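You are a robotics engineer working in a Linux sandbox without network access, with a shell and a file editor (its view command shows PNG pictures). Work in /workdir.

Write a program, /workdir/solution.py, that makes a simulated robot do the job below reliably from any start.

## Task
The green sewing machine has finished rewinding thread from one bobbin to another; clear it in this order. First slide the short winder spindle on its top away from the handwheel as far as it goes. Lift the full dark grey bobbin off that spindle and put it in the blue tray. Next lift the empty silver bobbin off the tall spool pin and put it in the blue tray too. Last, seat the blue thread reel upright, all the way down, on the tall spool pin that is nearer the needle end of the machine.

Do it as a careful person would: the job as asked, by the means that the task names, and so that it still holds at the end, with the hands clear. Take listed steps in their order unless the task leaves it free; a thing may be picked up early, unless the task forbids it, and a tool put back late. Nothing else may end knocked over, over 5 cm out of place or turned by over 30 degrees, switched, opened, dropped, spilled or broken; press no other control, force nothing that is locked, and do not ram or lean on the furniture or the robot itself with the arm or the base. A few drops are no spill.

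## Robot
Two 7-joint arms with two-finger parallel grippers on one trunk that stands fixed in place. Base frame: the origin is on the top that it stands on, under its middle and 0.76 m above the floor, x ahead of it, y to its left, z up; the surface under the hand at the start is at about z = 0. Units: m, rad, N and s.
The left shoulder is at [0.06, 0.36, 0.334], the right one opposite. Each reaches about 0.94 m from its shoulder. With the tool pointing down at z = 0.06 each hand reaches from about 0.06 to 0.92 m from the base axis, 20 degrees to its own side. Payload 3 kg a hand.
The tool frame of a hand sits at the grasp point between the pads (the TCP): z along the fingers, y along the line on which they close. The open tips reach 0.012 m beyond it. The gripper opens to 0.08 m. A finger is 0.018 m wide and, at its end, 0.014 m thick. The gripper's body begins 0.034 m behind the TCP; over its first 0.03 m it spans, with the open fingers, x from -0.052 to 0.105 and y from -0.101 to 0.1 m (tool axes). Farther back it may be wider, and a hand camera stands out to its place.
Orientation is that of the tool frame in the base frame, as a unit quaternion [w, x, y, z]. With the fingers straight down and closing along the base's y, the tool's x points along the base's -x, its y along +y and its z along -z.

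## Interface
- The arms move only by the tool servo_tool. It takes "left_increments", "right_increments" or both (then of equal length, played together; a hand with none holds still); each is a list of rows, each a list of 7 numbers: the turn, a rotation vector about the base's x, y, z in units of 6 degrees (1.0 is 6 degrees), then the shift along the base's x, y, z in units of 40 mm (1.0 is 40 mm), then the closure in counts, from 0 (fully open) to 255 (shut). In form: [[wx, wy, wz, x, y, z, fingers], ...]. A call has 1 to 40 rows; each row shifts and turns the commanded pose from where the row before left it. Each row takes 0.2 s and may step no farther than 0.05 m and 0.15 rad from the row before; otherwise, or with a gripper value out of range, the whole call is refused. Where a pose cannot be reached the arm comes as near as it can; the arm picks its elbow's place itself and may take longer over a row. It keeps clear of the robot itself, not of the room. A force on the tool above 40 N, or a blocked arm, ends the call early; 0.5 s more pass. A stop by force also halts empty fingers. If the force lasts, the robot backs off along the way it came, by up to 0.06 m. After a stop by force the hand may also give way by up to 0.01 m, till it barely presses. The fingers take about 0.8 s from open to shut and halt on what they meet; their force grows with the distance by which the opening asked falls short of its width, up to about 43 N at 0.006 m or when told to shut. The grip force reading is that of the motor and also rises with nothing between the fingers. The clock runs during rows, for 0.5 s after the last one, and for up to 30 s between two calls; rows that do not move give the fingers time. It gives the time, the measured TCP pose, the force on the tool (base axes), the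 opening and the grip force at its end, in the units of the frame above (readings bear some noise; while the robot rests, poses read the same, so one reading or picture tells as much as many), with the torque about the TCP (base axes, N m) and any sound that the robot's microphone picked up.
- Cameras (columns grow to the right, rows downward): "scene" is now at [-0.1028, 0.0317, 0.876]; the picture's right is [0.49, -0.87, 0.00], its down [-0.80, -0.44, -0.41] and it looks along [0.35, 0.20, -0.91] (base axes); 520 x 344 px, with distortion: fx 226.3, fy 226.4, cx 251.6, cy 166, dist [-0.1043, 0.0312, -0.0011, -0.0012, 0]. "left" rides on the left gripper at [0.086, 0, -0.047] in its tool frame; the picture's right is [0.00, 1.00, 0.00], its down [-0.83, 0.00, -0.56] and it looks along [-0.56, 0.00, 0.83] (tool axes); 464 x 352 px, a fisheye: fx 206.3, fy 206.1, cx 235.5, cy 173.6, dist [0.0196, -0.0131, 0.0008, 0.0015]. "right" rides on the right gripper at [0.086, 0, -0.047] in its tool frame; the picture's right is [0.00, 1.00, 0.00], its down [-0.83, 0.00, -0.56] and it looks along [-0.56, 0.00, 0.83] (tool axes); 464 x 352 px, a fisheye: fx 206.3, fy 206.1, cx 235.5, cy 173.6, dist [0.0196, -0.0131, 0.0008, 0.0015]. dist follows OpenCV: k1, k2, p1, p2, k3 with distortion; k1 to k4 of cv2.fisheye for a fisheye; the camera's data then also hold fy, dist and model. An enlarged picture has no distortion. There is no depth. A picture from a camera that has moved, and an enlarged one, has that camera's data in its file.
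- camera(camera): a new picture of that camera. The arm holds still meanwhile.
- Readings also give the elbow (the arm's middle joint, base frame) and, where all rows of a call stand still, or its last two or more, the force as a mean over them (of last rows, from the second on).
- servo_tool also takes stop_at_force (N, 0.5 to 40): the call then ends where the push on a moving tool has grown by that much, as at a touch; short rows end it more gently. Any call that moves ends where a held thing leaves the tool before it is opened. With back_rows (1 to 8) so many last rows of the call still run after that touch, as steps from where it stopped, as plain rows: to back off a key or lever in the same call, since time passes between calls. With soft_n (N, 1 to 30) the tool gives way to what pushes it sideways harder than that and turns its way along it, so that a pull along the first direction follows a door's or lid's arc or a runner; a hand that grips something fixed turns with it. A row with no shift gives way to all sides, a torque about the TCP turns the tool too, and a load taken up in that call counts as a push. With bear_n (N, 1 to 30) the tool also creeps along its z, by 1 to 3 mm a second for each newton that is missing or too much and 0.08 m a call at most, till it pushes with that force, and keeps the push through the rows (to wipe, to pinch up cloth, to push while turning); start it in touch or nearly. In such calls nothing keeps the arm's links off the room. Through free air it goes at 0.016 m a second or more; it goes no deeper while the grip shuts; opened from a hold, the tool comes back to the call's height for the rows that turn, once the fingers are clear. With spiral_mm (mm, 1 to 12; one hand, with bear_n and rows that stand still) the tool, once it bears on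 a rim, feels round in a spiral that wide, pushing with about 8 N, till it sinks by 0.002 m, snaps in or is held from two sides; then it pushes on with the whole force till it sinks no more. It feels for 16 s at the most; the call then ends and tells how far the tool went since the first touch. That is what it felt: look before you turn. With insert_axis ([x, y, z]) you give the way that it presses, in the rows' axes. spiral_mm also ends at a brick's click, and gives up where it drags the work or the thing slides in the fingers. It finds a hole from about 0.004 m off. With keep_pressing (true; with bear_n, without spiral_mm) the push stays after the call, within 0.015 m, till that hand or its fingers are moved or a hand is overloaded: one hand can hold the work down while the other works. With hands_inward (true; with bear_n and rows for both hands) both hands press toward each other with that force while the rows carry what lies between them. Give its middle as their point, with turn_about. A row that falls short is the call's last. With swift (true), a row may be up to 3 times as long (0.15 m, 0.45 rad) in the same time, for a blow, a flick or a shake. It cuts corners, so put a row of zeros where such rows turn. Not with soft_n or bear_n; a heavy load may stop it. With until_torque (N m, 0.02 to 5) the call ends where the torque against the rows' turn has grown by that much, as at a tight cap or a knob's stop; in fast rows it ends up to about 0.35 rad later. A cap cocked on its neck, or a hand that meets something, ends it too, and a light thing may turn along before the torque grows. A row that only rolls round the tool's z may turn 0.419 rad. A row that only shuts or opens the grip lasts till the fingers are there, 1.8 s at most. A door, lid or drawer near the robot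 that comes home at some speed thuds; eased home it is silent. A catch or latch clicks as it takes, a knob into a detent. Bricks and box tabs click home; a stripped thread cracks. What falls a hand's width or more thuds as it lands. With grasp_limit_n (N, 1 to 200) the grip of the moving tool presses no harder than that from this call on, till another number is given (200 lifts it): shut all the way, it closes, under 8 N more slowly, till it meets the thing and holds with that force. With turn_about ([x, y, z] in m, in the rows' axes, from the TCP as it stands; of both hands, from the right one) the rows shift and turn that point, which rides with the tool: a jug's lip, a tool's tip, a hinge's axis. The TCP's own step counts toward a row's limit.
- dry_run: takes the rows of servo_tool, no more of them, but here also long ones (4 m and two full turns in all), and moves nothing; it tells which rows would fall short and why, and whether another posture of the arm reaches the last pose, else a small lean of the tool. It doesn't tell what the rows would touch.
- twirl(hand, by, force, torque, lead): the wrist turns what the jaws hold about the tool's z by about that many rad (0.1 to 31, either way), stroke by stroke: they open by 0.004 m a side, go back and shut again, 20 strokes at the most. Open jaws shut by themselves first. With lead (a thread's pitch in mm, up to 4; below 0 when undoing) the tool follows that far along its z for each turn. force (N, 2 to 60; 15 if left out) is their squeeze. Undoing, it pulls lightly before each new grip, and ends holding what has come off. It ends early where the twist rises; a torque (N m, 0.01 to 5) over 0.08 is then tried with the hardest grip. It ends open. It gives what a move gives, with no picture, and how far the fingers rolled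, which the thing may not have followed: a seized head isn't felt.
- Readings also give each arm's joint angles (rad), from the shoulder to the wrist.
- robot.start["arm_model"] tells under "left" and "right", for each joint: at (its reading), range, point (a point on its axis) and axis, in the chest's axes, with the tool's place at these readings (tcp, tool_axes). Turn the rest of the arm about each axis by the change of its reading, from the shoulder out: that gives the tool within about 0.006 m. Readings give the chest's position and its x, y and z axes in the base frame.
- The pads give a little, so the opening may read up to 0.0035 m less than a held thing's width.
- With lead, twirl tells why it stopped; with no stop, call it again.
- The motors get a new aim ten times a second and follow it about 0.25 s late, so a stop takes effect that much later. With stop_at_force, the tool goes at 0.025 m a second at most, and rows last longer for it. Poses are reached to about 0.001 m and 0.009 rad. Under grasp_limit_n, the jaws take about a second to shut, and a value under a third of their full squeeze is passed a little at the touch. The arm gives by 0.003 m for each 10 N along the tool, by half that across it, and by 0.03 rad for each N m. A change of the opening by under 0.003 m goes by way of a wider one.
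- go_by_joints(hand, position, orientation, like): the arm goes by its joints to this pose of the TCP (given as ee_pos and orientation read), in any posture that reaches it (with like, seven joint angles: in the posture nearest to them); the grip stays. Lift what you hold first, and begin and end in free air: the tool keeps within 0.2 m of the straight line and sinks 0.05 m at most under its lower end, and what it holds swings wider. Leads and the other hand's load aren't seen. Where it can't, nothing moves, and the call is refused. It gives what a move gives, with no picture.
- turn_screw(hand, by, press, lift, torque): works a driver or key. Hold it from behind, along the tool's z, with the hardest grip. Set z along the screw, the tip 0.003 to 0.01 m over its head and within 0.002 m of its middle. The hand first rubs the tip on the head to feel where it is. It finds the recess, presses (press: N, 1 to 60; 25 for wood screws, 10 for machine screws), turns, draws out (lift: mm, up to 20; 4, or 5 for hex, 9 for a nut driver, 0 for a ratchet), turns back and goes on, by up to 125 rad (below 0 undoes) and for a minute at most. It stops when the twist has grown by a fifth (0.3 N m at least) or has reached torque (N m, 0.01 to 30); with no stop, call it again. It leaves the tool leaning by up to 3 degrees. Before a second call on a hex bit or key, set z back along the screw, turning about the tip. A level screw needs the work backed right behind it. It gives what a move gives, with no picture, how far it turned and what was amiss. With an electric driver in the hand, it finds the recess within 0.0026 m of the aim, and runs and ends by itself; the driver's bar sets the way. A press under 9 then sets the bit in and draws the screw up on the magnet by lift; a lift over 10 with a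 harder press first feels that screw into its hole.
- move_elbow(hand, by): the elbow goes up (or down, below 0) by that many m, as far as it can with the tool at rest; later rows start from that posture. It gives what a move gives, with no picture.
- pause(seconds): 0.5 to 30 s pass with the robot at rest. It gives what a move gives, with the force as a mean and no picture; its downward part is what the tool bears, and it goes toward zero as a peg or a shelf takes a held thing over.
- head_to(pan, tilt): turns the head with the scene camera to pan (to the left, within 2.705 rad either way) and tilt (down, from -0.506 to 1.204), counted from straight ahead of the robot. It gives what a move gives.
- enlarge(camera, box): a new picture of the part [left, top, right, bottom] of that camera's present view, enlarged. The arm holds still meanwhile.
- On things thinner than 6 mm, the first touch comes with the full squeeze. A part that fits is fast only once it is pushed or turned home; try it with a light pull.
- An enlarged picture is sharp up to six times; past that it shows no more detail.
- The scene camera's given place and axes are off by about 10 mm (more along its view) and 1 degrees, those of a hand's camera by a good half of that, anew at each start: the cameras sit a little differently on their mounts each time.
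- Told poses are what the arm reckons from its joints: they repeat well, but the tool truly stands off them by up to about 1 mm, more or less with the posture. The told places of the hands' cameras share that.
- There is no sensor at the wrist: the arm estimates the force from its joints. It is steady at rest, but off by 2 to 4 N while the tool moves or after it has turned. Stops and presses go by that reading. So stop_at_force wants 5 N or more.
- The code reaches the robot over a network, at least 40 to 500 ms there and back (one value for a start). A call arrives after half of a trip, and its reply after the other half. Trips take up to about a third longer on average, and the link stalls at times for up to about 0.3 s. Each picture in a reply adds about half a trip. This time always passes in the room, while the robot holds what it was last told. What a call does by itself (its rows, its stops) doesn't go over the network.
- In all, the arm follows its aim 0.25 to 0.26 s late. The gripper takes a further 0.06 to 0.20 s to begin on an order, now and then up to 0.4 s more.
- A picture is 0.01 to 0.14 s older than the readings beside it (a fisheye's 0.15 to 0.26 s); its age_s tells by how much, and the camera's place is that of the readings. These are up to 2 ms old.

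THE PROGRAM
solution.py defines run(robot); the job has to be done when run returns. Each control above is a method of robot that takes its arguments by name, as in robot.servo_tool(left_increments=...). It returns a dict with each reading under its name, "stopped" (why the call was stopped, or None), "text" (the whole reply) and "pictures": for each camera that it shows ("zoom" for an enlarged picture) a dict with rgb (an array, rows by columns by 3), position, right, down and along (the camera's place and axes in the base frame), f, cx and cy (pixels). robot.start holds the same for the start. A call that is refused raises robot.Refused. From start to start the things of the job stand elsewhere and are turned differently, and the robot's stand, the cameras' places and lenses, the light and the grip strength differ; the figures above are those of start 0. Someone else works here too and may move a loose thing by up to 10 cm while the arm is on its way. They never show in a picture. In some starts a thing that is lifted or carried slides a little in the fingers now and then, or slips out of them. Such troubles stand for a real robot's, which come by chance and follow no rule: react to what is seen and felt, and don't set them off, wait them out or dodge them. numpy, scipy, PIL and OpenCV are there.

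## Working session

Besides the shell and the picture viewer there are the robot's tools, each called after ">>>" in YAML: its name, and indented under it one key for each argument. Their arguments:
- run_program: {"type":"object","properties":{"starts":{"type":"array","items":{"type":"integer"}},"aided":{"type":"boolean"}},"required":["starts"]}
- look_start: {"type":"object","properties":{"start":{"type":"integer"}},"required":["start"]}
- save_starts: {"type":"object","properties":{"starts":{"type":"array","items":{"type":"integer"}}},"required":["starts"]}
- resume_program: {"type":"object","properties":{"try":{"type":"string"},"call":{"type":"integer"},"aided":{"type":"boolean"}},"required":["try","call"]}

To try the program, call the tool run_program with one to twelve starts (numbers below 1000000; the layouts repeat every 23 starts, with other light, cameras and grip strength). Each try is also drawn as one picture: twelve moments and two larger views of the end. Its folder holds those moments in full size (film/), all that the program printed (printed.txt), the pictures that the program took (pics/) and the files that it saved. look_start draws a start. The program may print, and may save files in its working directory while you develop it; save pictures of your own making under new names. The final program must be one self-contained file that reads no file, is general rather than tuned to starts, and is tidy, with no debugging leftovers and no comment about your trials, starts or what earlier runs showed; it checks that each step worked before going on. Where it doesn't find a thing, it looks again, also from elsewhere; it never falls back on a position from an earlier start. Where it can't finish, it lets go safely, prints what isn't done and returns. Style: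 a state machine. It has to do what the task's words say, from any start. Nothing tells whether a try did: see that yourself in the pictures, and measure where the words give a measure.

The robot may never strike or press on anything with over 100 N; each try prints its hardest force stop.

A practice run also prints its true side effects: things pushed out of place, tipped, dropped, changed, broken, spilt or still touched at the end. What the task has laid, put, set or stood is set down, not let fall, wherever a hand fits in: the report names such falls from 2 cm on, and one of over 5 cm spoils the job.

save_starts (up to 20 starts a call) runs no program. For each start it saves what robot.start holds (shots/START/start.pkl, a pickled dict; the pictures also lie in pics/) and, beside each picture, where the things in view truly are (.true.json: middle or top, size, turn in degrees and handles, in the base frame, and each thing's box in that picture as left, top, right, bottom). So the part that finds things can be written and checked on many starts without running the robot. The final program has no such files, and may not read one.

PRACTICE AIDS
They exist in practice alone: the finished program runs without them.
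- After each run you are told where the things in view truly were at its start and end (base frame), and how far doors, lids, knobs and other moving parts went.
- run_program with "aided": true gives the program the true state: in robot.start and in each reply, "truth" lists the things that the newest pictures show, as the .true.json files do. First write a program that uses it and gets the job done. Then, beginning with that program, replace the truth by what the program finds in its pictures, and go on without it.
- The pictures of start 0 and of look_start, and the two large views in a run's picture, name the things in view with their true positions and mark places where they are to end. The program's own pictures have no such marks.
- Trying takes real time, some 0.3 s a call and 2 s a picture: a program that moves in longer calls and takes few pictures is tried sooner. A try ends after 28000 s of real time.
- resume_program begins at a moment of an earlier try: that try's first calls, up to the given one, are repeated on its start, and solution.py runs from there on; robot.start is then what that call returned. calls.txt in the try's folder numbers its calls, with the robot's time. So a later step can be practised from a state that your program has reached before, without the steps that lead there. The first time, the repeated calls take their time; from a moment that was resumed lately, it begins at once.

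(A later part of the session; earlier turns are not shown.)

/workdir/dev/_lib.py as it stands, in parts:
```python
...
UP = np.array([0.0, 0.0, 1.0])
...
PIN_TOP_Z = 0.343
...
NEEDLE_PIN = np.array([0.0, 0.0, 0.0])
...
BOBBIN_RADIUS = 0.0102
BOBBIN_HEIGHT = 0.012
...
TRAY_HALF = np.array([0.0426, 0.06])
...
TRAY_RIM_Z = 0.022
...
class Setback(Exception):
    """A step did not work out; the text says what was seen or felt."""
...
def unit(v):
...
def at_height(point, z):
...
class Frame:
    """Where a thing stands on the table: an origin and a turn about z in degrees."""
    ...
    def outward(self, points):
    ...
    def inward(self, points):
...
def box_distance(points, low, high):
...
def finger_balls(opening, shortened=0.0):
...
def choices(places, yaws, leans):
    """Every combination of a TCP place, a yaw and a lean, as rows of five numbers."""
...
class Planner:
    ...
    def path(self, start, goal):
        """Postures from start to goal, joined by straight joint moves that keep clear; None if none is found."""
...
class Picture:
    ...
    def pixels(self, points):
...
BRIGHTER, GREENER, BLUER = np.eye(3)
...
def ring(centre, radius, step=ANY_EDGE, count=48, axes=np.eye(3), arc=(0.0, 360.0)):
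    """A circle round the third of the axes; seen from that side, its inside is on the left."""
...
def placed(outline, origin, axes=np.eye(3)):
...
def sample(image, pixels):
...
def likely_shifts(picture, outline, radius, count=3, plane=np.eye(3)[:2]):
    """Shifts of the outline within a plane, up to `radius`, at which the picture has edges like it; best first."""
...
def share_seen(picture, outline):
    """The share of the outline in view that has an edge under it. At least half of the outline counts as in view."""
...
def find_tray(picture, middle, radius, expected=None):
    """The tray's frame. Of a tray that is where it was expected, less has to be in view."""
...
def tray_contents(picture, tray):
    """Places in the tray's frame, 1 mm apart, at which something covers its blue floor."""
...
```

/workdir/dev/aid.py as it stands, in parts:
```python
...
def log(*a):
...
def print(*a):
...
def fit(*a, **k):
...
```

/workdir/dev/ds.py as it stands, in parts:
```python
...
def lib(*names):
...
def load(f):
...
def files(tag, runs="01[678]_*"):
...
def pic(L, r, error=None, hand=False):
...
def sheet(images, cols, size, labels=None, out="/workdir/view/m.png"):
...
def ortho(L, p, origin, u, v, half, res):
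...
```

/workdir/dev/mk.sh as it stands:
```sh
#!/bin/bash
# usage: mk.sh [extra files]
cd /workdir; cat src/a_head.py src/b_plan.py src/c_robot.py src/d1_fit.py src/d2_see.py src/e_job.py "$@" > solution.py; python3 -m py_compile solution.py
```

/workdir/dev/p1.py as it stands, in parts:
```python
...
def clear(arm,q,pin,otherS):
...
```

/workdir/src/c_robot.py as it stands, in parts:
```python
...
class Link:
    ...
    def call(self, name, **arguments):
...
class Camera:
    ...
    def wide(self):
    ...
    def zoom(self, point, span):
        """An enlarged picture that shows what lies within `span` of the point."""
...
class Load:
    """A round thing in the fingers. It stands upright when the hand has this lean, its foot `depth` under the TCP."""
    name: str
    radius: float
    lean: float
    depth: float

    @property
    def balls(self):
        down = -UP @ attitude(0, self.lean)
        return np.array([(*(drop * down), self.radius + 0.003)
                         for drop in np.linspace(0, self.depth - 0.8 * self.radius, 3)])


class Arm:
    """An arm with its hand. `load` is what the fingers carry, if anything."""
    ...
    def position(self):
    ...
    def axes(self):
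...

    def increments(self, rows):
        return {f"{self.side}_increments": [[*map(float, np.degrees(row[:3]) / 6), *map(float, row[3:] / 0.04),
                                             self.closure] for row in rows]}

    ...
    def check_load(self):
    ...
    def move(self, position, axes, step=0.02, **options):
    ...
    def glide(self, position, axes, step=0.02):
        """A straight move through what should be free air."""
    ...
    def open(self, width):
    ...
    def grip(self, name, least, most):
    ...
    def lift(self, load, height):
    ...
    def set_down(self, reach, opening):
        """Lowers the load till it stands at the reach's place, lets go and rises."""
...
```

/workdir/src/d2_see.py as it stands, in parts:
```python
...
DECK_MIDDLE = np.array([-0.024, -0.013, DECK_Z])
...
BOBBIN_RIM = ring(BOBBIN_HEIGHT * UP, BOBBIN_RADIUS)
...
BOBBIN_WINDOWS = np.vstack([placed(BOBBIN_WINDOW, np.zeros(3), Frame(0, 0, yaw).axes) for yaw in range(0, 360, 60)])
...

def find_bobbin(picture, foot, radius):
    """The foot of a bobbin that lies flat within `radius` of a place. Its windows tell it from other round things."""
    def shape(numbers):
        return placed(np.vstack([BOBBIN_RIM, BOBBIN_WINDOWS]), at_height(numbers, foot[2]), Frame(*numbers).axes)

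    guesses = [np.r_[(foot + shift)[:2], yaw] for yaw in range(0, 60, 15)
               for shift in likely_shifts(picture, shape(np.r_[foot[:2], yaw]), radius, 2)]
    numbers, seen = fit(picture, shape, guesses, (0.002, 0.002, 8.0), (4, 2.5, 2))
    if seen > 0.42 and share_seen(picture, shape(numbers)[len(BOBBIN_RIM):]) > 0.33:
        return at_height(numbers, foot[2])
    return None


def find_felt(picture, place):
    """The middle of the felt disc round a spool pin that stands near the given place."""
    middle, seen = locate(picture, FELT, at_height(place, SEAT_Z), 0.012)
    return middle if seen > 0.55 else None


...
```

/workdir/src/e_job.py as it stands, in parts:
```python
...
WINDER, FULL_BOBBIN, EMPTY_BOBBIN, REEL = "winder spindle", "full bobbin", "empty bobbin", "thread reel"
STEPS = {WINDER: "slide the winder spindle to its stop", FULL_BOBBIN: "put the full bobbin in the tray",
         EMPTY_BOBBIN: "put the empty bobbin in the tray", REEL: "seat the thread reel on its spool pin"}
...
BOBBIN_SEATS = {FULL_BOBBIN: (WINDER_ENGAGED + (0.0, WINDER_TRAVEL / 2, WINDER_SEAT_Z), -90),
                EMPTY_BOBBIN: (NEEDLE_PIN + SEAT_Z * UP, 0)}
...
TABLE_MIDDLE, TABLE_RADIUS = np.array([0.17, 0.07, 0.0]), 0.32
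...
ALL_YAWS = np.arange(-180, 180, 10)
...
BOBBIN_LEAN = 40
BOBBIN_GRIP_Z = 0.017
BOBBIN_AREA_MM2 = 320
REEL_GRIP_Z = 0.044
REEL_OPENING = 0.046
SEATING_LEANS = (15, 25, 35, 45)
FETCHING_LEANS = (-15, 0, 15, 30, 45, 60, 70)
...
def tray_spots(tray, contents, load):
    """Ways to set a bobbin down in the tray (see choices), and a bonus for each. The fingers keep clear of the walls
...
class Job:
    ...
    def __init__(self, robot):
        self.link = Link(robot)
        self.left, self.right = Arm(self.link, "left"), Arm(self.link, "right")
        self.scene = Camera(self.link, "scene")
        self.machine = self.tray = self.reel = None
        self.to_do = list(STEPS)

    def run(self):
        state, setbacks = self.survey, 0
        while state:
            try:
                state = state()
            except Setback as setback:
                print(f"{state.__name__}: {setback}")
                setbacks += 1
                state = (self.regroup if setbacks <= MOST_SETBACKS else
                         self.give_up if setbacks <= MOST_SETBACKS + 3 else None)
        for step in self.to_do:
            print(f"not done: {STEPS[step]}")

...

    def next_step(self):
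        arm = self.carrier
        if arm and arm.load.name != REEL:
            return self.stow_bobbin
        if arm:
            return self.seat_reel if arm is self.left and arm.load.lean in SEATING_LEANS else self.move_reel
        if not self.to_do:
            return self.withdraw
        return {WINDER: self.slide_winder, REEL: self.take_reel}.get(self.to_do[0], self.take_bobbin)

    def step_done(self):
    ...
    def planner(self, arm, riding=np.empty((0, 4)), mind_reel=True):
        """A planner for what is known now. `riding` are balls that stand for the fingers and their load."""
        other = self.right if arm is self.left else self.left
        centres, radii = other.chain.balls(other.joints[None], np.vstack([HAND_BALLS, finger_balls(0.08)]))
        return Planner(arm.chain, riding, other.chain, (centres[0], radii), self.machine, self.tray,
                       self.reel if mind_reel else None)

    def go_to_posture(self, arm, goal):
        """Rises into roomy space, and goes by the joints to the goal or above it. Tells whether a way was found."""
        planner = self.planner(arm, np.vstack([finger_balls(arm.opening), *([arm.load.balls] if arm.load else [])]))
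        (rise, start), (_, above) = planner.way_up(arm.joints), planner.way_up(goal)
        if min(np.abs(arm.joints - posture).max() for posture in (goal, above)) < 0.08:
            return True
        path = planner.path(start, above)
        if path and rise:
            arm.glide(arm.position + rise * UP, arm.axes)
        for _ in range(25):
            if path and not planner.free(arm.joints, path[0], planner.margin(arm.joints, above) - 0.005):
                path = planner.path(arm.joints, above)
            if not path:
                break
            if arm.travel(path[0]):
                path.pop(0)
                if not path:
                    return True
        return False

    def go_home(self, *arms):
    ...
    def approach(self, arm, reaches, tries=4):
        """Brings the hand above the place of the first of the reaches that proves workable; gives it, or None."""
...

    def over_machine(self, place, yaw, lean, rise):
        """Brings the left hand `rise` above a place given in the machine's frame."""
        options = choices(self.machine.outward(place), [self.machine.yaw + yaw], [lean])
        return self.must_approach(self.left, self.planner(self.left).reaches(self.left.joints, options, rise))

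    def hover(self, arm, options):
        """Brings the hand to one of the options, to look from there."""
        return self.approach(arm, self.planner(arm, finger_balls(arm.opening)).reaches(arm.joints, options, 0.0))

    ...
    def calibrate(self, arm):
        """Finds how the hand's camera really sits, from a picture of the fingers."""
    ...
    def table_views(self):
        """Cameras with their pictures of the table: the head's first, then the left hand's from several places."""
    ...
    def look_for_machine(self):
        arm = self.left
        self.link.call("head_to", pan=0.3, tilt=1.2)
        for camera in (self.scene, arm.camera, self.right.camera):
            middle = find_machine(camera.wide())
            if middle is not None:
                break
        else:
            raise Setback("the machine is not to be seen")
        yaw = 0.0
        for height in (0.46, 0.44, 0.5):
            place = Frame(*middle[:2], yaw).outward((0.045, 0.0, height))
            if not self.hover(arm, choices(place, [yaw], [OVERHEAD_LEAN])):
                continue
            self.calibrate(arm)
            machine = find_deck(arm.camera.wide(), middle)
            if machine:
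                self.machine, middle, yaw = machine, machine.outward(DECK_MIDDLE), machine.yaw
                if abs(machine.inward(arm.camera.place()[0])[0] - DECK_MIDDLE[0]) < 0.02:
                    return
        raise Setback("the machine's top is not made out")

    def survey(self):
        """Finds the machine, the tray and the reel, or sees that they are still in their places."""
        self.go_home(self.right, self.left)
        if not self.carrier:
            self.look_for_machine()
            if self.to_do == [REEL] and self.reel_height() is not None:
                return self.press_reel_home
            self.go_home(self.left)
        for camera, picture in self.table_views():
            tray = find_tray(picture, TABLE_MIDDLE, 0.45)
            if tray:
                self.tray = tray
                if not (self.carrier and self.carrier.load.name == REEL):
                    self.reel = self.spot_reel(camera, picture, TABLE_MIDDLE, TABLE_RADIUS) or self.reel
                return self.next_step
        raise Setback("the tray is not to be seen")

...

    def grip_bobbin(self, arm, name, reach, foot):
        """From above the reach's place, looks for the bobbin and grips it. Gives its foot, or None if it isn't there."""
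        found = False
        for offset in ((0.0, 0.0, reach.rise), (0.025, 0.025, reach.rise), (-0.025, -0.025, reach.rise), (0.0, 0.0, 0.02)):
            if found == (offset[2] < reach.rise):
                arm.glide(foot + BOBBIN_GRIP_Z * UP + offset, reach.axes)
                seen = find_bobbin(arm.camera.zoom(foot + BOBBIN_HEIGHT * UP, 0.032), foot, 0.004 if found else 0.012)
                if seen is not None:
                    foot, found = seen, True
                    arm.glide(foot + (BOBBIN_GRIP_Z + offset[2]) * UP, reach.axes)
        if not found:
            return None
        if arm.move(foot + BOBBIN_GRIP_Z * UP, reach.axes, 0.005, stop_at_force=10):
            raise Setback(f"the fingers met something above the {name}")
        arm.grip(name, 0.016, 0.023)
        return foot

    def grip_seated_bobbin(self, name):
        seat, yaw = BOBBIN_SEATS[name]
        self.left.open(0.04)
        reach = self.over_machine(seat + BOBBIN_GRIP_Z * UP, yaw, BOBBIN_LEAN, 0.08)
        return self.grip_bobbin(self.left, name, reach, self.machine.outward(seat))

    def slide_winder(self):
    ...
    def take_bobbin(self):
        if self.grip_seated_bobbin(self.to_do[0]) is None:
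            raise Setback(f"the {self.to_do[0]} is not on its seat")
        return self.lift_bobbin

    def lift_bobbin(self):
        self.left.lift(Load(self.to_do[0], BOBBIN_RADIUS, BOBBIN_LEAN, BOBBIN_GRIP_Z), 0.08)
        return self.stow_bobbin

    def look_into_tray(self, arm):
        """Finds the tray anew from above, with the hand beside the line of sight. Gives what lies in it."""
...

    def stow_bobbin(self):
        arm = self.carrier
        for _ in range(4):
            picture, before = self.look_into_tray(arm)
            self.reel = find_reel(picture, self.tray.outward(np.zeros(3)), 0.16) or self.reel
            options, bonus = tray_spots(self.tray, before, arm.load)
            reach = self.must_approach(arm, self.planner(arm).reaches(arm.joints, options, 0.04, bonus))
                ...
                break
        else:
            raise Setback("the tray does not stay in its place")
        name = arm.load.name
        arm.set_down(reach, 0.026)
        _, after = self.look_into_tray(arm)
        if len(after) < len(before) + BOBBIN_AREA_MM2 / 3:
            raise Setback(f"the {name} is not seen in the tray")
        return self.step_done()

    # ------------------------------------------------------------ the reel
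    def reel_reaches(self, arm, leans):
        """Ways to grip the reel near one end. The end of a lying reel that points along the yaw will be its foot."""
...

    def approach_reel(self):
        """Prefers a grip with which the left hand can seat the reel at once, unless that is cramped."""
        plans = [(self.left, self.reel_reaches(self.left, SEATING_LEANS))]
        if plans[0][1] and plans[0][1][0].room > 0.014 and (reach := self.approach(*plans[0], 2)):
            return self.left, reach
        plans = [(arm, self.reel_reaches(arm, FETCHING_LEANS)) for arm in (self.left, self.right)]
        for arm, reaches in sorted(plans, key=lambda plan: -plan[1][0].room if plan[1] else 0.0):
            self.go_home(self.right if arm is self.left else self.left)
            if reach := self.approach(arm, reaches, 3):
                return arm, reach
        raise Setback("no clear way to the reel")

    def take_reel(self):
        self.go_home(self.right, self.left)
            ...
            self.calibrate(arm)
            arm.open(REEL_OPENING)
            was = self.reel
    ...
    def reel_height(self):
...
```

```bash
cd /workdir; cp -r src dev/src_v2; python3 - <<'EOF'
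p='src/d2_see.py'; s=open(p).read()
old=s[s.index("def find_bobbin"):s.index("def find_felt")]
new='''def bobbin_candidates(picture, foot, radius):
    """Places within `radius` of a place, and on its level, at which something round and grey may be a bobbin."""
    rim = ring(foot + BOBBIN_HEIGHT * UP, BOBBIN_RADIUS, unit(BLUER - GREENER), 24)
    return foot + likely_shifts(picture, rim, radius, 20)


def find_bobbin(picture, foot, radius, least=0.42):
    """The foot of a bobbin that lies flat within `radius` of a place. Its windows tell it from other round things."""
    def shape(numbers):
        return placed(np.vstack([BOBBIN_RIM, BOBBIN_WINDOWS]), at_height(numbers, foot[2]), Frame(*numbers).axes)

    guesses = [np.r_[(foot + shift)[:2], yaw] for yaw in range(0, 60, 15)
               for shift in likely_shifts(picture, shape(np.r_[foot[:2], yaw]), radius, 2)]
    numbers, seen = fit(picture, shape, guesses, (0.002, 0.002, 8.0), (4, 2.5, 2))
    if seen > least and share_seen(picture, shape(numbers)[len(BOBBIN_RIM):]) > 0.8 * least:
        return at_height(numbers, foot[2])
    return None


'''
open(p,'w').write(s.replace(old,new))

p='src/e_job.py'; s=open(p).read()
def rep(a,b):
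    global s
    assert s.count(a)==1, (s.count(a), a)
    s=s.replace(a,b)
rep('''        self.machine = self.tray = self.reel = None
        self.to_do = list(STEPS)
''','''        self.machine = self.tray = self.tray_stock = self.reel = None
        self.to_do, self.skipped = list(STEPS), []
''')
rep("        for step in self.to_do:\n","        for step in self.skipped + self.to_do:\n")
rep('''    def next_step(self):''','''    def other(self, arm):
        return self.right if arm is self.left else self.left

    def next_step(self):''')
rep('''        other = self.right if arm is self.left else self.left
        centres''','''        other = self.other(arm)
        centres''')
rep('''        planner = self.planner(arm, np.vstack([finger_balls(arm.opening), *([arm.load.balls] if arm.load else [])]))
''','''        planner = self.planner(arm, arm.riding)
''')
rep("self.planner(arm, finger_balls(arm.opening)).reaches(arm.joints, options, 0.0))","self.planner(arm, arm.riding).reaches(arm.joints, options, 0.0))")
rep('''    def over_machine(self''','''    def approach_with_either(self, reaches_of):
        """Approaches with the arm whose reaches have more room, or else with the other. Gives the arm and its reach."""
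        plans = [(arm, reaches_of(arm)) for arm in (self.left, self.right)]
        for arm, reaches in sorted(plans, key=lambda plan: -plan[1][0].room if plan[1] else 0.0):
            self.go_home(self.other(arm))
            if reach := self.approach(arm, reaches, 3):
                self.calibrate(arm)
                return arm, reach
        raise Setback(f"no clear way to the {self.to_do[0]}")

    def over_machine(self''')
rep('''        if not self.carrier:
            self.look_for_machine()
            if self.to_do == [REEL] and self.reel_height() is not None:
                return self.press_reel_home
            self.go_home(self.left)
''','''        self.look_for_machine()
        if self.to_do == [REEL] and not self.carrier and self.reel_height() is not None:
            return self.press_reel_home
        self.go_home(self.left)
''')
old=s[s.index("    def grip_bobbin"):s.index("    def grip_seated_bobbin")]
rep(old,'''    def grip_bobbin(self, arm, reach, foot, radius):
        """From above the reach's place, looks for the bobbin and grips it. Gives its foot, or None if it isn't there."""
        def look_from(offset, radius):
            arm.glide(foot + BOBBIN_GRIP_Z * UP + offset, reach.axes)
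            return find_bobbin(arm.camera.zoom(foot + BOBBIN_HEIGHT * UP, radius + 0.022), foot, radius)

        arm.open(BOBBIN_OPENING)
        looks = (look_from((aside, aside, reach.rise), radius) for aside in (0.0, 0.025, -0.025))
        foot = next((seen for seen in looks if seen is not None), None)
        if foot is None:
            return None
        arm.glide(foot + (BOBBIN_GRIP_Z + reach.rise) * UP, reach.axes)
        closer = look_from(0.02 * UP, 0.006)
        foot = foot if closer is None else closer
        arm.glide(foot + (BOBBIN_GRIP_Z + 0.02) * UP, reach.axes)
        arm.move(foot + BOBBIN_GRIP_Z * UP, reach.axes, 0.005, stop_at_force=10)
        if arm.position[2] > foot[2] + BOBBIN_GRIP_Z + 0.005:
            raise Setback("the fingers met something above the bobbin")
        arm.grip("bobbin", 0.016, 0.023)
        return foot

''')
rep('''        self.left.open(0.04)
        reach = self.over_machine(seat + BOBBIN_GRIP_Z * UP, yaw, BOBBIN_LEAN, 0.08)
        return self.grip_bobbin(self.left, name, reach, self.machine.outward(seat))
''','''        reach = self.over_machine(seat + BOBBIN_GRIP_Z * UP, yaw, BOBBIN_LEAN, BOBBIN_LIFT)
        return self.grip_bobbin(self.left, reach, self.machine.outward(seat), 0.012)
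''')
rep('''        if self.grip_seated_bobbin(self.to_do[0]) is None:
            raise Setback(f"the {self.to_do[0]} is not on its seat")
        return self.lift_bobbin

    def lift_bobbin(self):
        self.left.lift(Load(self.to_do[0], BOBBIN_RADIUS, BOBBIN_LEAN, BOBBIN_GRIP_Z), 0.08)
        return self.stow_bobbin
''','''        return self.retrieve_bobbin if self.grip_seated_bobbin(self.to_do[0]) is None else self.lift_bobbin

    def lift_bobbin(self):
        self.left.lift(Load(self.to_do[0], BOBBIN_RADIUS, BOBBIN_LEAN, BOBBIN_GRIP_Z), BOBBIN_LIFT)
        return self.stow_bobbin

    def spot_bobbin(self, camera, picture, middle, radius):
        """Looks closely at each place of the picture that may be a bobbin, but for the tray and later steps' seats."""
        later = [BOBBIN_SEATS[name][0] for name in self.to_do[1:] if name in BOBBIN_SEATS]
        for place in bobbin_candidates(picture, middle, radius):
            if (box_distance(self.tray.inward(place), np.r_[-TRAY_HALF, 0], np.r_[TRAY_HALF, TRAY_RIM_Z]) > 0
                    and all(np.linalg.norm(self.machine.inward(place) - seat) > BOBBIN_RADIUS for seat in later)):
                foot = find_bobbin(camera.zoom(place + BOBBIN_HEIGHT * UP, 0.03), place, 0.006, 0.62)
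                if foot is not None:
                    return foot
        return None

    def bobbin_views(self):
        """Where a dropped bobbin may lie, as arguments of spot_bobbin: on the pin's tip, on the deck, on the table."""
        self.look_for_machine()
        picture = self.left.camera.wide()
        yield self.left.camera, picture, self.machine.outward(NEEDLE_PIN + (PIN_TOP_Z - 0.003) * UP), 0.008
        yield self.left.camera, picture, self.machine.outward(DECK_MIDDLE), 0.2
        self.go_home(self.left)
        for camera, picture in self.table_views():
            yield camera, picture, TABLE_MIDDLE, TABLE_RADIUS + 0.1

    def retrieve_bobbin(self):
        """Picks up a bobbin that is no longer on its seat. One that is nowhere to be seen is given up."""
        name = self.to_do[0]
        if self.tray_stock is not None and self.tray_has_gained(self.left):
            return self.step_done()
        foot = next((foot for view in self.bobbin_views() if (foot := self.spot_bobbin(*view)) is not None), None)
        if foot is None:
            print(f"the {name} is not to be seen")
            self.skipped.append(self.to_do.pop(0))
            return self.next_step
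        options = choices(foot + BOBBIN_GRIP_Z * UP, ALL_YAWS, (BOBBIN_LEAN / 2, BOBBIN_LEAN))
        arm, reach = self.approach_with_either(
            lambda arm: self.planner(arm, finger_balls(BOBBIN_OPENING, 0.02)).reaches(arm.joints, options, BOBBIN_LIFT))
        if self.grip_bobbin(arm, reach, foot, 0.025) is None:
            raise Setback(f"the {name} is no longer where it was")
        arm.lift(Load(name, BOBBIN_RADIUS, reach.lean, BOBBIN_GRIP_Z), BOBBIN_LIFT)
        return self.stow_bobbin
''')
rep('''    def stow_bobbin(self):
        arm = self.carrier
        for _ in range(4):
            picture, before = self.look_into_tray(arm)
''','''    def tray_has_gained(self, arm):
        """Whether there is a bobbin more in the tray than at the last look."""
        before, (_, self.tray_stock) = self.tray_stock, self.look_into_tray(arm)
        return len(self.tray_stock) > len(before) + BOBBIN_AREA_MM2 / 3

    def stow_bobbin(self):
        arm = self.carrier
        for _ in range(4):
            picture, self.tray_stock = self.look_into_tray(arm)
''')
rep("tray_spots(self.tray, before, arm.load)","tray_spots(self.tray, self.tray_stock, arm.load)")
rep('''        name = arm.load.name
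        arm.set_down(reach, 0.026)
        _, after = self.look_into_tray(arm)
        if len(after) < len(before) + BOBBIN_AREA_MM2 / 3:
            raise Setback(f"the {name} is not seen in the tray")
        return self.step_done()
''','''        arm.set_down(reach, 0.026)
        if not self.tray_has_gained(arm):
            raise Setback(f"the {self.to_do[0]} is not seen in the tray")
        self.go_home(self.right)
        return self.step_done()
''')
old=s[s.index("    def approach_reel"):s.index("    def take_reel")]
rep(old,'''    def approach_reel(self):
        """Prefers a grip with which the left hand can seat the reel at once, unless that is cramped."""
        reaches = self.reel_reaches(self.left, SEATING_LEANS)
        if reaches and reaches[0].room > 0.014:
            self.go_home(self.right)
            if reach := self.approach(self.left, reaches, 2):
                return self.left, reach
        return self.approach_with_either(lambda arm: self.reel_reaches(arm, FETCHING_LEANS))

''')
rep('''            self.calibrate(arm)
            arm.open(REEL_OPENING)''','''            arm.open(REEL_OPENING)''')
rep("BOBBIN_GRIP_Z = 0.017\n","BOBBIN_GRIP_Z = 0.017\nBOBBIN_OPENING = 0.04\nBOBBIN_LIFT = 0.08\n")
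open(p,'w').write(s)

p='src/c_robot.py'; s=open(p).read()
rep('''    def increments(self, rows):''','''    @property
    def riding(self):
        """Balls that cover the fingers and their load, in the tool frame."""
        return np.vstack([finger_balls(self.opening), *([self.load.balls] if self.load else [])])

    def increments(self, rows):''')
open(p,'w').write(s)
EOF
cat > dev/drop2.py <<'EOF'


# ---- fault injection: drop things now and then
_rng = np.random.default_rng()
_DROPPED = set()
def _slip(arm):
    arm.link.call("servo_tool", **{f"{arm.side}_increments": [[0, 0, 0, 0, 0, 0, int(255 * (1 - (arm.opening + .008) / .08))]] * 4})
    arm.link.call("servo_tool", **{f"{arm.side}_increments": [[0, 0, 0, 0, 0, 0, 255]] * 5})
    arm.check_load()
_lift = Arm.lift
def _lift2(self, load, height):
    if load.name in _DROPPED: return _lift(self, load, height)
    _DROPPED.add(load.name)
    how = _rng.integers(4)
    if load.name == REEL:
        _lift(self, load, height)
        if how: self.shift(np.zeros(3), turn=self.axes[:, 1] * _rng.choice([-0.5, 0.5]))
    elif how == 0:
        _lift(self, load, _rng.uniform(0.02, 0.06))
    elif how == 1:
        _lift(self, load, height); self.shift(np.array([_rng.uniform(-0.04, -0.015), _rng.uniform(0.0, 0.04), 0])); self.shift(-0.04 * UP)
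    else:
        _lift(self, load, height); self.shift(np.array([_rng.uniform(-0.16, -0.12), _rng.uniform(-0.15, -0.05), 0])); self.shift(-0.15 * UP)
    print("INJECT", load.name, how)
    _slip(self)
Arm.lift = _lift2
EOF
dev/mk.sh dev/aid.py dev/drop2.py
```

```text
(no output)
```

>>> run_program:
  starts: [6,7,9,11]
  aided: true

```text
start 6: the program ran to its end; ended at 744 s after 549 calls; force stops 0; side effects: bobbin grey was dropped, not set down; picture: runs/023_start6/film.png
truly, at the start (base frame, m): bobbin middle [0.362, 0.129, 0.287], turned 0.0 degrees; blue bobbin tray top [0.23, -0.03, 0.003], turned 85.0 degrees; empty bobbin middle [0.39, 0.302, 0.285], turned 0.0 degrees; thread reel middle [0.191, 0.078, 0.028], turned 143.0 degrees; green sewing machine left spool pin top [0.39, 0.302, 0.279], turned -90.0 degrees; green sewing machine carry grip middle [0.368, 0.238, 0.28], turned to -0.0 degrees (shut 0.0, open 90.0); green sewing machine tension dial middle [0.315, 0.333, 0.228], turned to 60.0 degrees (shut 0.0, open 180.0); green sewing machine handwheel middle [0.37, 0.087, 0.218], turned to -0.0 degrees (shut 0.0, open 360.0); green sewing machine stitch length slider middle [0.314, 0.179, 0.223], slid to 0.022 (shut 0.0, open 0.033)
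truly, at the end (base frame, m): green sewing machine bobbin winder middle [0.362, 0.14, 0.278], slid to -0.0 (shut 0.0, open 0.011); bobbin middle [0.216, 0.003, 0.01], turned 0.0 degrees; blue bobbin tray top [0.23, -0.03, 0.003], turned 85.0 degrees; empty bobbin middle [0.39, 0.302, 0.285], turned 0.0 degrees; thread reel middle [0.191, 0.078, 0.028], turned 143.0 degrees; green sewing machine left spool pin top [0.39, 0.302, 0.279], turned -90.0 degrees; lid middle [0.565, 0.59, 0.069], turned -90.0 degrees; green sewing machine presser foot lever middle [0.433, 0.392, 0.151], turned to 69.8 degrees (shut 0.0, open 70.0); thread cone middle [0.485, 0.62, 0.048], turned 0.0 degrees; button jar middle [0.565, 0.59, 0.037], turned -90.0 degrees; green sewing machine tension dial middle [0.315, 0.333, 0.228], turned to 60.0 degrees (shut 0.0, open 180.0); green sewing machine carry grip middle [0.368, 0.238, 0.28], turned to -0.0 degrees (shut 0.0, open 90.0); thread reel middle [0.545, 0.71, 0.028], turned 0.0 degrees
truly, parts that move: green sewing machine carry grip turns from 0 (shut) to 90 (open) degrees: -0 at the start, -0 to -0 on the way, -0 at the end; green sewing machine tension dial turns from 0 (shut) to 180 (open) degrees: 60 at the start, 60 to 60 on the way, 60 at the end; green sewing machine handwheel turns from 0 (shut) to 360 (open) degrees: -0 at the start, -0 to -0 on the way, 0 at the end; green sewing machine stitch length slider slides from 0 (shut) to 33 (open) mm: 22 at the start, 22 to 22 on the way, 22 at the end; green sewing machine presser foot slides from 0 (shut) to 7 (open) mm: 7 at the start, 7 to 7 on the way, 7 at the end; green sewing machine stitch dial turns from 0 (shut) to 250 (open) degrees: 0 at the start, 0 to 0 on the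 way, 0 at the end; green sewing machine bobbin cover slides from 0 (shut) to 27 (open) mm: 0 at the start, 0 to 0 on the way, 0 at the end; green sewing machine reverse lever slides from 0 (shut) to 12 (open) mm: -0 at the start, -0 to -0 on the way, -0 at the end
INJECT full bobbin 3
lift_bobbin: the full bobbin is no longer between the fingers
take_bobbin: the fingers closed to 0.0048 m, which is not the bobbin
take_bobbin: the fingers closed to 0.0048 m, which is not the bobbin
take_bobbin: the fingers closed to 0.0048 m, which is not the bobbin
take_bobbin: the fingers closed to 0.0048 m, which is not the bobbin
take_bobbin: the fingers closed to 0.0048 m, which is not the bobbin
take_bobbin: the fingers closed to 0.0048 m, which is not the bobbin
take_bobbin: the fingers closed to 0.0048 m, which is not the bobbin
take_bobbin: the fingers closed to 0.0048 m, which is not the bobbin
take_bobbin: the fingers closed to 0.0048 m, which is not the bobbin
take_bobbin: the fingers closed to 0.0048 m, which is not the bobbin
take_bobbin: the fingers closed to 0.0048 m, which is not the bobbin
retrieve_bobbin: no clear way to the full bobbin
retrieve_bobbin: no clear way to the full bobbin
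take_bobbin: the fingers closed to 0.0048 m, which is not the bobbin
take_bobbin: the fingers closed to 0.0048 m, which is not the bobbin
take_bobbin: the fingers closed to 0.0048 m, which is not the bobbin
not done: put the full bobbin in the tray
not done: put the empty bobbin in the tray
not done: seat the thread reel on its spool pin

start 7: the program ran to its end; ended at 762 s after 454 calls; force stops 0; side effects: none; picture: runs/023_start7/film.png
truly, at the start (base frame, m): bobbin middle [0.362, 0.229, 0.287], turned 0.0 degrees; blue bobbin tray top [0.23, 0.07, 0.003], turned 85.0 degrees; empty bobbin middle [0.39, 0.402, 0.285], turned 0.0 degrees; thread reel middle [0.203, 0.194, 0.028], turned -51.0 degrees; green sewing machine left spool pin top [0.39, 0.402, 0.279], turned -90.0 degrees; green sewing machine handwheel middle [0.37, 0.187, 0.218], turned to -0.0 degrees (shut 0.0, open 360.0); green sewing machine carry grip middle [0.368, 0.338, 0.28], turned to -0.0 degrees (shut 0.0, open 90.0); green sewing machine tension dial middle [0.315, 0.433, 0.228], turned to 60.0 degrees (shut 0.0, open 180.0); green sewing machine stitch length slider middle [0.314, 0.279, 0.223], slid to 0.022 (shut 0.0, open 0.033)
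truly, at the end (base frame, m): green sewing machine bobbin winder middle [0.362, 0.24, 0.278], slid to 0.0 (shut 0.0, open 0.011); bobbin middle [0.232, 0.104, 0.01], turned 43.0 degrees; blue bobbin tray top [0.23, 0.07, 0.003], turned 85.0 degrees; empty bobbin middle [0.247, 0.052, 0.01], turned -5.0 degrees; thread reel middle [0.39, 0.402, 0.307], turned -64.0 degrees; green sewing machine left spool pin top [0.39, 0.402, 0.279], turned -90.0 degrees; green sewing machine presser foot lever middle [0.433, 0.492, 0.151], turned to 69.7 degrees (shut 0.0, open 70.0); green sewing machine carry grip middle [0.368, 0.337, 0.28], turned to -0.0 degrees (shut 0.0, open 90.0); green sewing machine tension dial middle [0.315, 0.433, 0.228], turned to 60.0 degrees (shut 0.0, open 180.0); lid middle [0.565, 0.69, 0.069], turned -90.0 degrees; button jar middle [0.565, 0.69, 0.037], turned -90.0 degrees; thread cone middle [0.485, 0.72, 0.048], turned 0.0 degrees; green sewing machine winder shaft middle [0.362, 0.24, 0.283], turned to -29.4 degrees (shut 0.0, open 360.0); green sewing machine middle [0.367, 0.385, 0.172], turned -90.0 degrees
truly, parts that move: green sewing machine handwheel turns from 0 (shut) to 360 (open) degrees: -0 at the start, -0 to -0 on the way, -0 at the end; green sewing machine carry grip turns from 0 (shut) to 90 (open) degrees: -0 at the start, -0 to -0 on the way, -0 at the end; green sewing machine tension dial turns from 0 (shut) to 180 (open) degrees: 60 at the start, 60 to 60 on the way, 60 at the end; green sewing machine stitch length slider slides from 0 (shut) to 33 (open) mm: 22 at the start, 22 to 22 on the way, 22 at the end; green sewing machine stitch dial turns from 0 (shut) to 250 (open) degrees: 0 at the start, 0 to 0 on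 the way, 0 at the end; green sewing machine reverse lever slides from 0 (shut) to 12 (open) mm: -0 at the start, -0 to -0 on the way, -0 at the end; green sewing machine bobbin cover slides from 0 (shut) to 27 (open) mm: 0 at the start, 0 to 0 on the way, 0 at the end; green sewing machine bobbin winder slides from 0 (shut) to 11 (open) mm: 11 at the start, -0 to 11 on the way, 0 at the end
INJECT full bobbin 1
lift_bobbin: the full bobbin is no longer between the fingers
take_bobbin: the fingers closed to 0.0046 m, which is not the bobbin
take_bobbin: the fingers closed to 0.0047 m, which is not the bobbin
take_bobbin: the fingers closed to 0.0048 m, which is not the bobbin
take_bobbin: the fingers closed to 0.0050 m, which is not the bobbin
take_bobbin: the fingers closed to 0.0050 m, which is not the bobbin
take_bobbin: the fingers closed to 0.0048 m, which is not the bobbin
INJECT empty bobbin 0
lift_bobbin: the empty bobbin is no longer between the fingers
INJECT thread reel 0
take_reel: the thread reel is no longer between the fingers

start 9: the program ran to its end; ended at 1271 s after 840 calls; force stops 0; side effects: bobbin grey was dropped, not set down; picture: runs/023_start9/film.png
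truly, at the start (base frame, m): bobbin middle [0.362, 0.279, 0.287], turned 0.0 degrees; blue bobbin tray top [0.23, 0.12, 0.003], turned 85.0 degrees; empty bobbin middle [0.39, 0.452, 0.285], turned 0.0 degrees; thread reel middle [0.044, 0.129, 0.028], turned -27.0 degrees; green sewing machine left spool pin top [0.39, 0.452, 0.279], turned -90.0 degrees; green sewing machine carry grip middle [0.368, 0.388, 0.28], turned to -0.0 degrees (shut 0.0, open 90.0); green sewing machine tension dial middle [0.315, 0.483, 0.228], turned to 60.0 degrees (shut 0.0, open 180.0); green sewing machine handwheel middle [0.37, 0.237, 0.218], turned to -0.0 degrees (shut 0.0, open 360.0); green sewing machine run button middle [0.318, 0.483, 0.203], slid to -0.0 (shut 0.0, open 0.003); green sewing machine stitch length slider middle [0.314, 0.329, 0.223], slid to 0.022 (shut 0.0, open 0.033)
truly, at the end (base frame, m): green sewing machine bobbin winder middle [0.362, 0.29, 0.278], slid to 0.0001 (shut 0.0, open 0.011); bobbin middle [0.232, 0.179, 0.028], turned 0.0 degrees; blue bobbin tray top [0.23, 0.12, 0.003], turned 85.0 degrees; empty bobbin middle [0.39, 0.452, 0.285], turned 0.0 degrees; thread reel middle [0.044, 0.129, 0.028], turned -27.0 degrees; green sewing machine left spool pin top [0.39, 0.452, 0.279], turned -90.0 degrees; green sewing machine carry grip middle [0.368, 0.387, 0.28], turned to -0.0 degrees (shut 0.0, open 90.0); green sewing machine presser foot lever middle [0.433, 0.542, 0.151], turned to 69.8 degrees (shut 0.0, open 70.0); green sewing machine tension dial middle [0.315, 0.483, 0.228], turned to 60.0 degrees (shut 0.0, open 180.0); green sewing machine winder shaft middle [0.362, 0.29, 0.283], turned to -1.0 degrees (shut 0.0, open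 360.0); lid middle [0.565, 0.74, 0.069], turned -90.0 degrees; green sewing machine middle [0.367, 0.435, 0.172], turned -90.0 degrees
truly, parts that move: green sewing machine carry grip turns from 0 (shut) to 90 (open) degrees: -0 at the start, -0 to -0 on the way, -0 at the end; green sewing machine tension dial turns from 0 (shut) to 180 (open) degrees: 60 at the start, 60 to 60 on the way, 60 at the end; green sewing machine handwheel turns from 0 (shut) to 360 (open) degrees: -0 at the start, -0 to -0 on the way, 0 at the end; green sewing machine run button slides from 0 (shut) to 3 (open) mm: -0 at the start, -0 to -0 on the way, -0 at the end; green sewing machine stitch length slider slides from 0 (shut) to 33 (open) mm: 22 at the start, 22 to 22 on the way, 22 at the end; green sewing machine stitch dial turns from 0 (shut) to 250 (open) degrees: 0 at the start, 0 to 0 on the way, 0 at the end; green sewing machine reverse lever slides from 0 (shut) to 12 (open) mm: -0 at the start, -0 to -0 on the way, -0 at the end; green sewing machine bobbin cover slides from 0 (shut) to 27 (open) mm: 0 at the start, 0 to 0 on the way, 0 at the end
INJECT full bobbin 2
lift_bobbin: the full bobbin is no longer between the fingers
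take_bobbin: the fingers closed to 0.0043 m, which is not the bobbin
take_bobbin: the fingers closed to 0.0043 m, which is not the bobbin
retrieve_bobbin: the fingers closed to 0.0000 m, which is not the bobbin
take_bobbin: the fingers closed to 0.0047 m, which is not the bobbin
retrieve_bobbin: the full bobbin is no longer where it was
retrieve_bobbin: no clear way to the full bobbin
retrieve_bobbin: the full bobbin is no longer where it was
retrieve_bobbin: no clear way to the full bobbin
take_bobbin: the fingers closed to 0.0047 m, which is not the bobbin
retrieve_bobbin: no clear way to the full bobbin
retrieve_bobbin: no clear way to the full bobbin
take_bobbin: the fingers closed to 0.0047 m, which is not the bobbin
take_bobbin: the fingers closed to 0.0047 m, which is not the bobbin
retrieve_bobbin: no clear way to the full bobbin
retrieve_bobbin: the full bobbin is no longer where it was
retrieve_bobbin: no clear way to the full bobbin
not done: put the full bobbin in the tray
not done: put the empty bobbin in the tray
not done: seat the thread reel on its spool pin

start 11: the program ran to its end; ended at 809 s after 622 calls; force stops 0; side effects: bobbin grey was dropped, not set down; picture: runs/023_start11/film.png
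truly, at the start (base frame, m): bobbin middle [0.312, 0.229, 0.287], turned 0.0 degrees; blue bobbin tray top [0.18, 0.07, 0.003], turned 85.0 degrees; empty bobbin middle [0.34, 0.402, 0.285], turned 0.0 degrees; thread reel middle [0.039, 0.188, 0.028], turned 106.0 degrees; green sewing machine left spool pin top [0.34, 0.402, 0.279], turned -90.0 degrees; green sewing machine carry grip middle [0.318, 0.338, 0.28], turned to -0.0 degrees (shut 0.0, open 90.0); green sewing machine tension dial middle [0.265, 0.433, 0.228], turned to 60.0 degrees (shut 0.0, open 180.0); green sewing machine handwheel middle [0.32, 0.187, 0.218], turned to -0.0 degrees (shut 0.0, open 360.0)
truly, at the end (base frame, m): green sewing machine bobbin winder middle [0.312, 0.24, 0.278], slid to 0.0 (shut 0.0, open 0.011); bobbin middle [0.184, 0.094, 0.01], turned 0.0 degrees; blue bobbin tray top [0.18, 0.07, 0.003], turned 85.0 degrees; empty bobbin middle [0.34, 0.402, 0.285], turned 0.0 degrees; thread reel middle [0.039, 0.188, 0.028], turned 106.0 degrees; green sewing machine left spool pin top [0.34, 0.402, 0.279], turned -90.0 degrees; green sewing machine presser foot lever middle [0.383, 0.492, 0.151], turned to 69.7 degrees (shut 0.0, open 70.0); green sewing machine carry grip middle [0.318, 0.337, 0.28], turned to -0.0 degrees (shut 0.0, open 90.0); lid middle [0.515, 0.69, 0.069], turned -90.0 degrees; green sewing machine tension dial middle [0.265, 0.433, 0.228], turned to 60.0 degrees (shut 0.0, open 180.0); button jar middle [0.515, 0.69, 0.037], turned -90.0 degrees
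truly, parts that move: green sewing machine carry grip turns from 0 (shut) to 90 (open) degrees: -0 at the start, -0 to -0 on the way, -0 at the end; green sewing machine tension dial turns from 0 (shut) to 180 (open) degrees: 60 at the start, 60 to 60 on the way, 60 at the end; green sewing machine handwheel turns from 0 (shut) to 360 (open) degrees: -0 at the start, -0 to -0 on the way, 0 at the end; green sewing machine presser foot lever turns from 0 (shut) to 70 (open) degrees: 70 at the start, 69.7 to 70 on the way, 69.7 at the end; green sewing machine presser foot slides from 0 (shut) to 7 (open) mm: 7 at the start, 7 to 7 on the way, 7 at the end; green sewing machine stitch length slider slides from 0 (shut) to 33 (open) mm: 22 at the start, 22 to 22 on the way, 22 at the end; green sewing machine stitch dial turns from 0 (shut) to 250 (open) degrees: 0 at the start, 0 to 0 on the way, 0 at the end; green sewing machine reverse lever slides from 0 (shut) to 12 (open) mm: -0 at the start, -0 to -0 on the way, -0 at the end
INJECT full bobbin 3
lift_bobbin: the full bobbin is no longer between the fingers
take_bobbin: the fingers closed to 0.0048 m, which is not the bobbin
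take_bobbin: the fingers closed to 0.0048 m, which is not the bobbin
take_bobbin: the fingers closed to 0.0049 m, which is not the bobbin
take_bobbin: the fingers closed to 0.0048 m, which is not the bobbin
take_bobbin: the fingers closed to 0.0048 m, which is not the bobbin
take_bobbin: the fingers closed to 0.0048 m, which is not the bobbin
take_bobbin: the fingers closed to 0.0048 m, which is not the bobbin
take_bobbin: the fingers closed to 0.0048 m, which is not the bobbin
take_bobbin: the fingers closed to 0.0048 m, which is not the bobbin
take_bobbin: the fingers closed to 0.0048 m, which is not the bobbin
retrieve_bobbin: no clear way to the full bobbin
take_bobbin: the fingers closed to 0.0048 m, which is not the bobbin
take_bobbin: the fingers closed to 0.0048 m, which is not the bobbin
retrieve_bobbin: no clear way to the full bobbin
take_bobbin: the fingers closed to 0.0048 m, which is not the bobbin
take_bobbin: the fingers closed to 0.0048 m, which is not the bobbin
not done: put the full bobbin in the tray
not done: put the empty bobbin in the tray
not done: seat the thread reel on its spool pin
```

```bash
cd /workdir; cat > dev/t_harm.py <<'EOF'
import sys, time, re; sys.path.insert(0,'dev')
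from ds import *
L = lib()
def harm(p, foot, rs=(0.006, 0.0068, 0.0076)):
    out = []
    pts = np.stack([L.ring(foot + L.BOBBIN_HEIGHT * L.UP, r, count=72)[:, :3] for r in rs])
    v = L.sample(p.tones, p.pixels(pts)).mean(axis=0) * L.TONE_WEIGHTS
    P = (np.abs(np.fft.rfft(v, axis=0)) ** 2).sum(axis=1)
    return P[6] / P[1:].sum(), P[6] / P[3:].sum(), np.sqrt(P[6]) / 36
rows = []
for d in sorted(glob.glob("/workdir/runs/019_*") + glob.glob("/workdir/runs/02[0123]_*")):
    for l in open(d + "/log.txt"):
        m = re.match(r"\s+p(\d+) find_bobbin -> \[(.*?)\] \[(.*)\]", l)
        if not m: continue
        r = load(glob.glob(f"{d}/p{int(m[1]):03d}_*.pkl")[0]); p = pic(L, r)
        foot = np.array(m[2].split(), float)
        rows.append((r["name"], foot, float(m[3]), harm(p, foot), ortho(L, p, foot + .012 * L.UP, np.array([1., 0, 0]), np.array([0, 1., 0]), .016, .0004)))
rows.sort(key=lambda r: r[3][1])
pickle.dump(rows, open("dev/harm.pkl", "wb"))
print(len(rows)); print(np.round([r[3][1] for r in rows], 2)[::4])
k = next(i for i, r in enumerate(rows) if r[3][1] > .15)
sel = rows[0:k:max(1, k // 16)][:16] + rows[k:k + 48]
sheet([r[4] for r in sel], 16, 94, [f"{r[3][1]:.2f} {r[2]:.2f}" for r in sel])
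EOF
OPENBLAS_NUM_THREADS=1 python3 dev/t_harm.py
```

```text
160
[0.01 0.02 0.02 0.02 0.03 0.04 0.05 0.05 0.06 0.07 0.07 0.07 0.08 0.08 0.08 0.09 0.09 0.09 0.11 0.12 0.13 0.15 0.17 0.25 0.58 0.58 0.59 0.62 0.62 0.63 0.64 0.65 0.66
 0.67 0.69 0.7  0.7  0.73 0.76 0.78]
```

View /workdir/view/m.png

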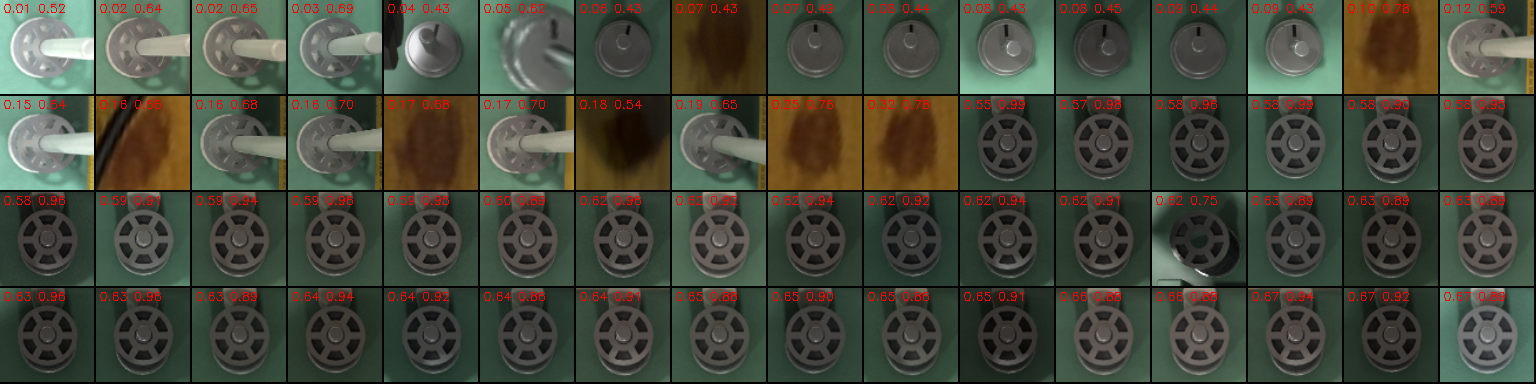

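```bash
cd /workdir; cat > dev/t_harm2.py <<'EOF'
import sys, time, re; sys.path.insert(0,'dev')
from ds import *
L = lib()
S = []; _f = L.fit
def fit(*a, **k):
    r = _f(*a, **k); S.append(round(r[1], 2)); return r
L.fit = fit
def harm(p, foot, rs=(0.006, 0.0068, 0.0076)):
    pts = np.stack([L.ring(foot + L.BOBBIN_HEIGHT * L.UP, r, count=72)[:, :3] for r in rs])
    v = L.sample(p.tones, p.pixels(pts)).mean(axis=0)
    P = (np.abs(np.fft.rfft(v * L.TONE_WEIGHTS, axis=0)) ** 2).sum(axis=1)
    return P[6] / P[3:].sum(), np.median(v, axis=0)[1:]
rows = []
for d in sorted(glob.glob("/workdir/runs/02[01]_*")):
    run = d.split("/")[-1]
    fs = [f for f in files("look_into_tray", run)][-1:] + files("spot_reel", run)[1:3]
    r = load(fs[0]); p = pic(L, r); t = L.find_tray(p, (0.2, 0.02), 0.2)
    c = L.bobbin_candidates(p, t.outward((0, 0, .003)), .05)
    local = []
    for f in fs:
        r = load(f); p = pic(L, r); t = L.find_tray(p, (0.2, 0.02), 0.2)
        if not t: continue
        cont = L.tray_contents(p, t)
        if len(cont) < 800: continue
        _, lab, cen = cv2.kmeans(cont.astype(np.float32), 3, None, (3, 20, 1e-4), 5, cv2.KMEANS_PP_CENTERS)
        for k in cen:
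            if np.linalg.norm(k - (-.015, -.025)) < .012: continue
            S.clear(); foot = L.find_bobbin(p, t.outward((*k, .003)), .008)
            if foot is None: print("none", r["name"], S); continue
            rows.append((r["name"], p.position[2] > .8, S[-1], *harm(p, foot), ortho(L, p, foot + .012 * L.UP, np.array([1., 0, 0]), np.array([0, 1., 0]), .016, .0004)))
rows.sort(key=lambda r: r[3])
print(np.array([r[4] for r in rows]).min(0), np.array([r[4] for r in rows]).max(0))
sheet([r[5] for r in rows[:32]], 16, 94, [f"{r[3]:.2f} {r[2]:.2f}{'s' * int(r[1])}" for r in rows])
EOF
OPENBLAS_NUM_THREADS=1 python3 dev/t_harm2.py
```

```text
none 020_start25/p023_spot_reel [0.0]
none 020_start25/p023_spot_reel [0.0]
none 020_start25/p023_spot_reel [0.0]
[-0.0093 -0.0026] [0.1128 0.089 ]
```

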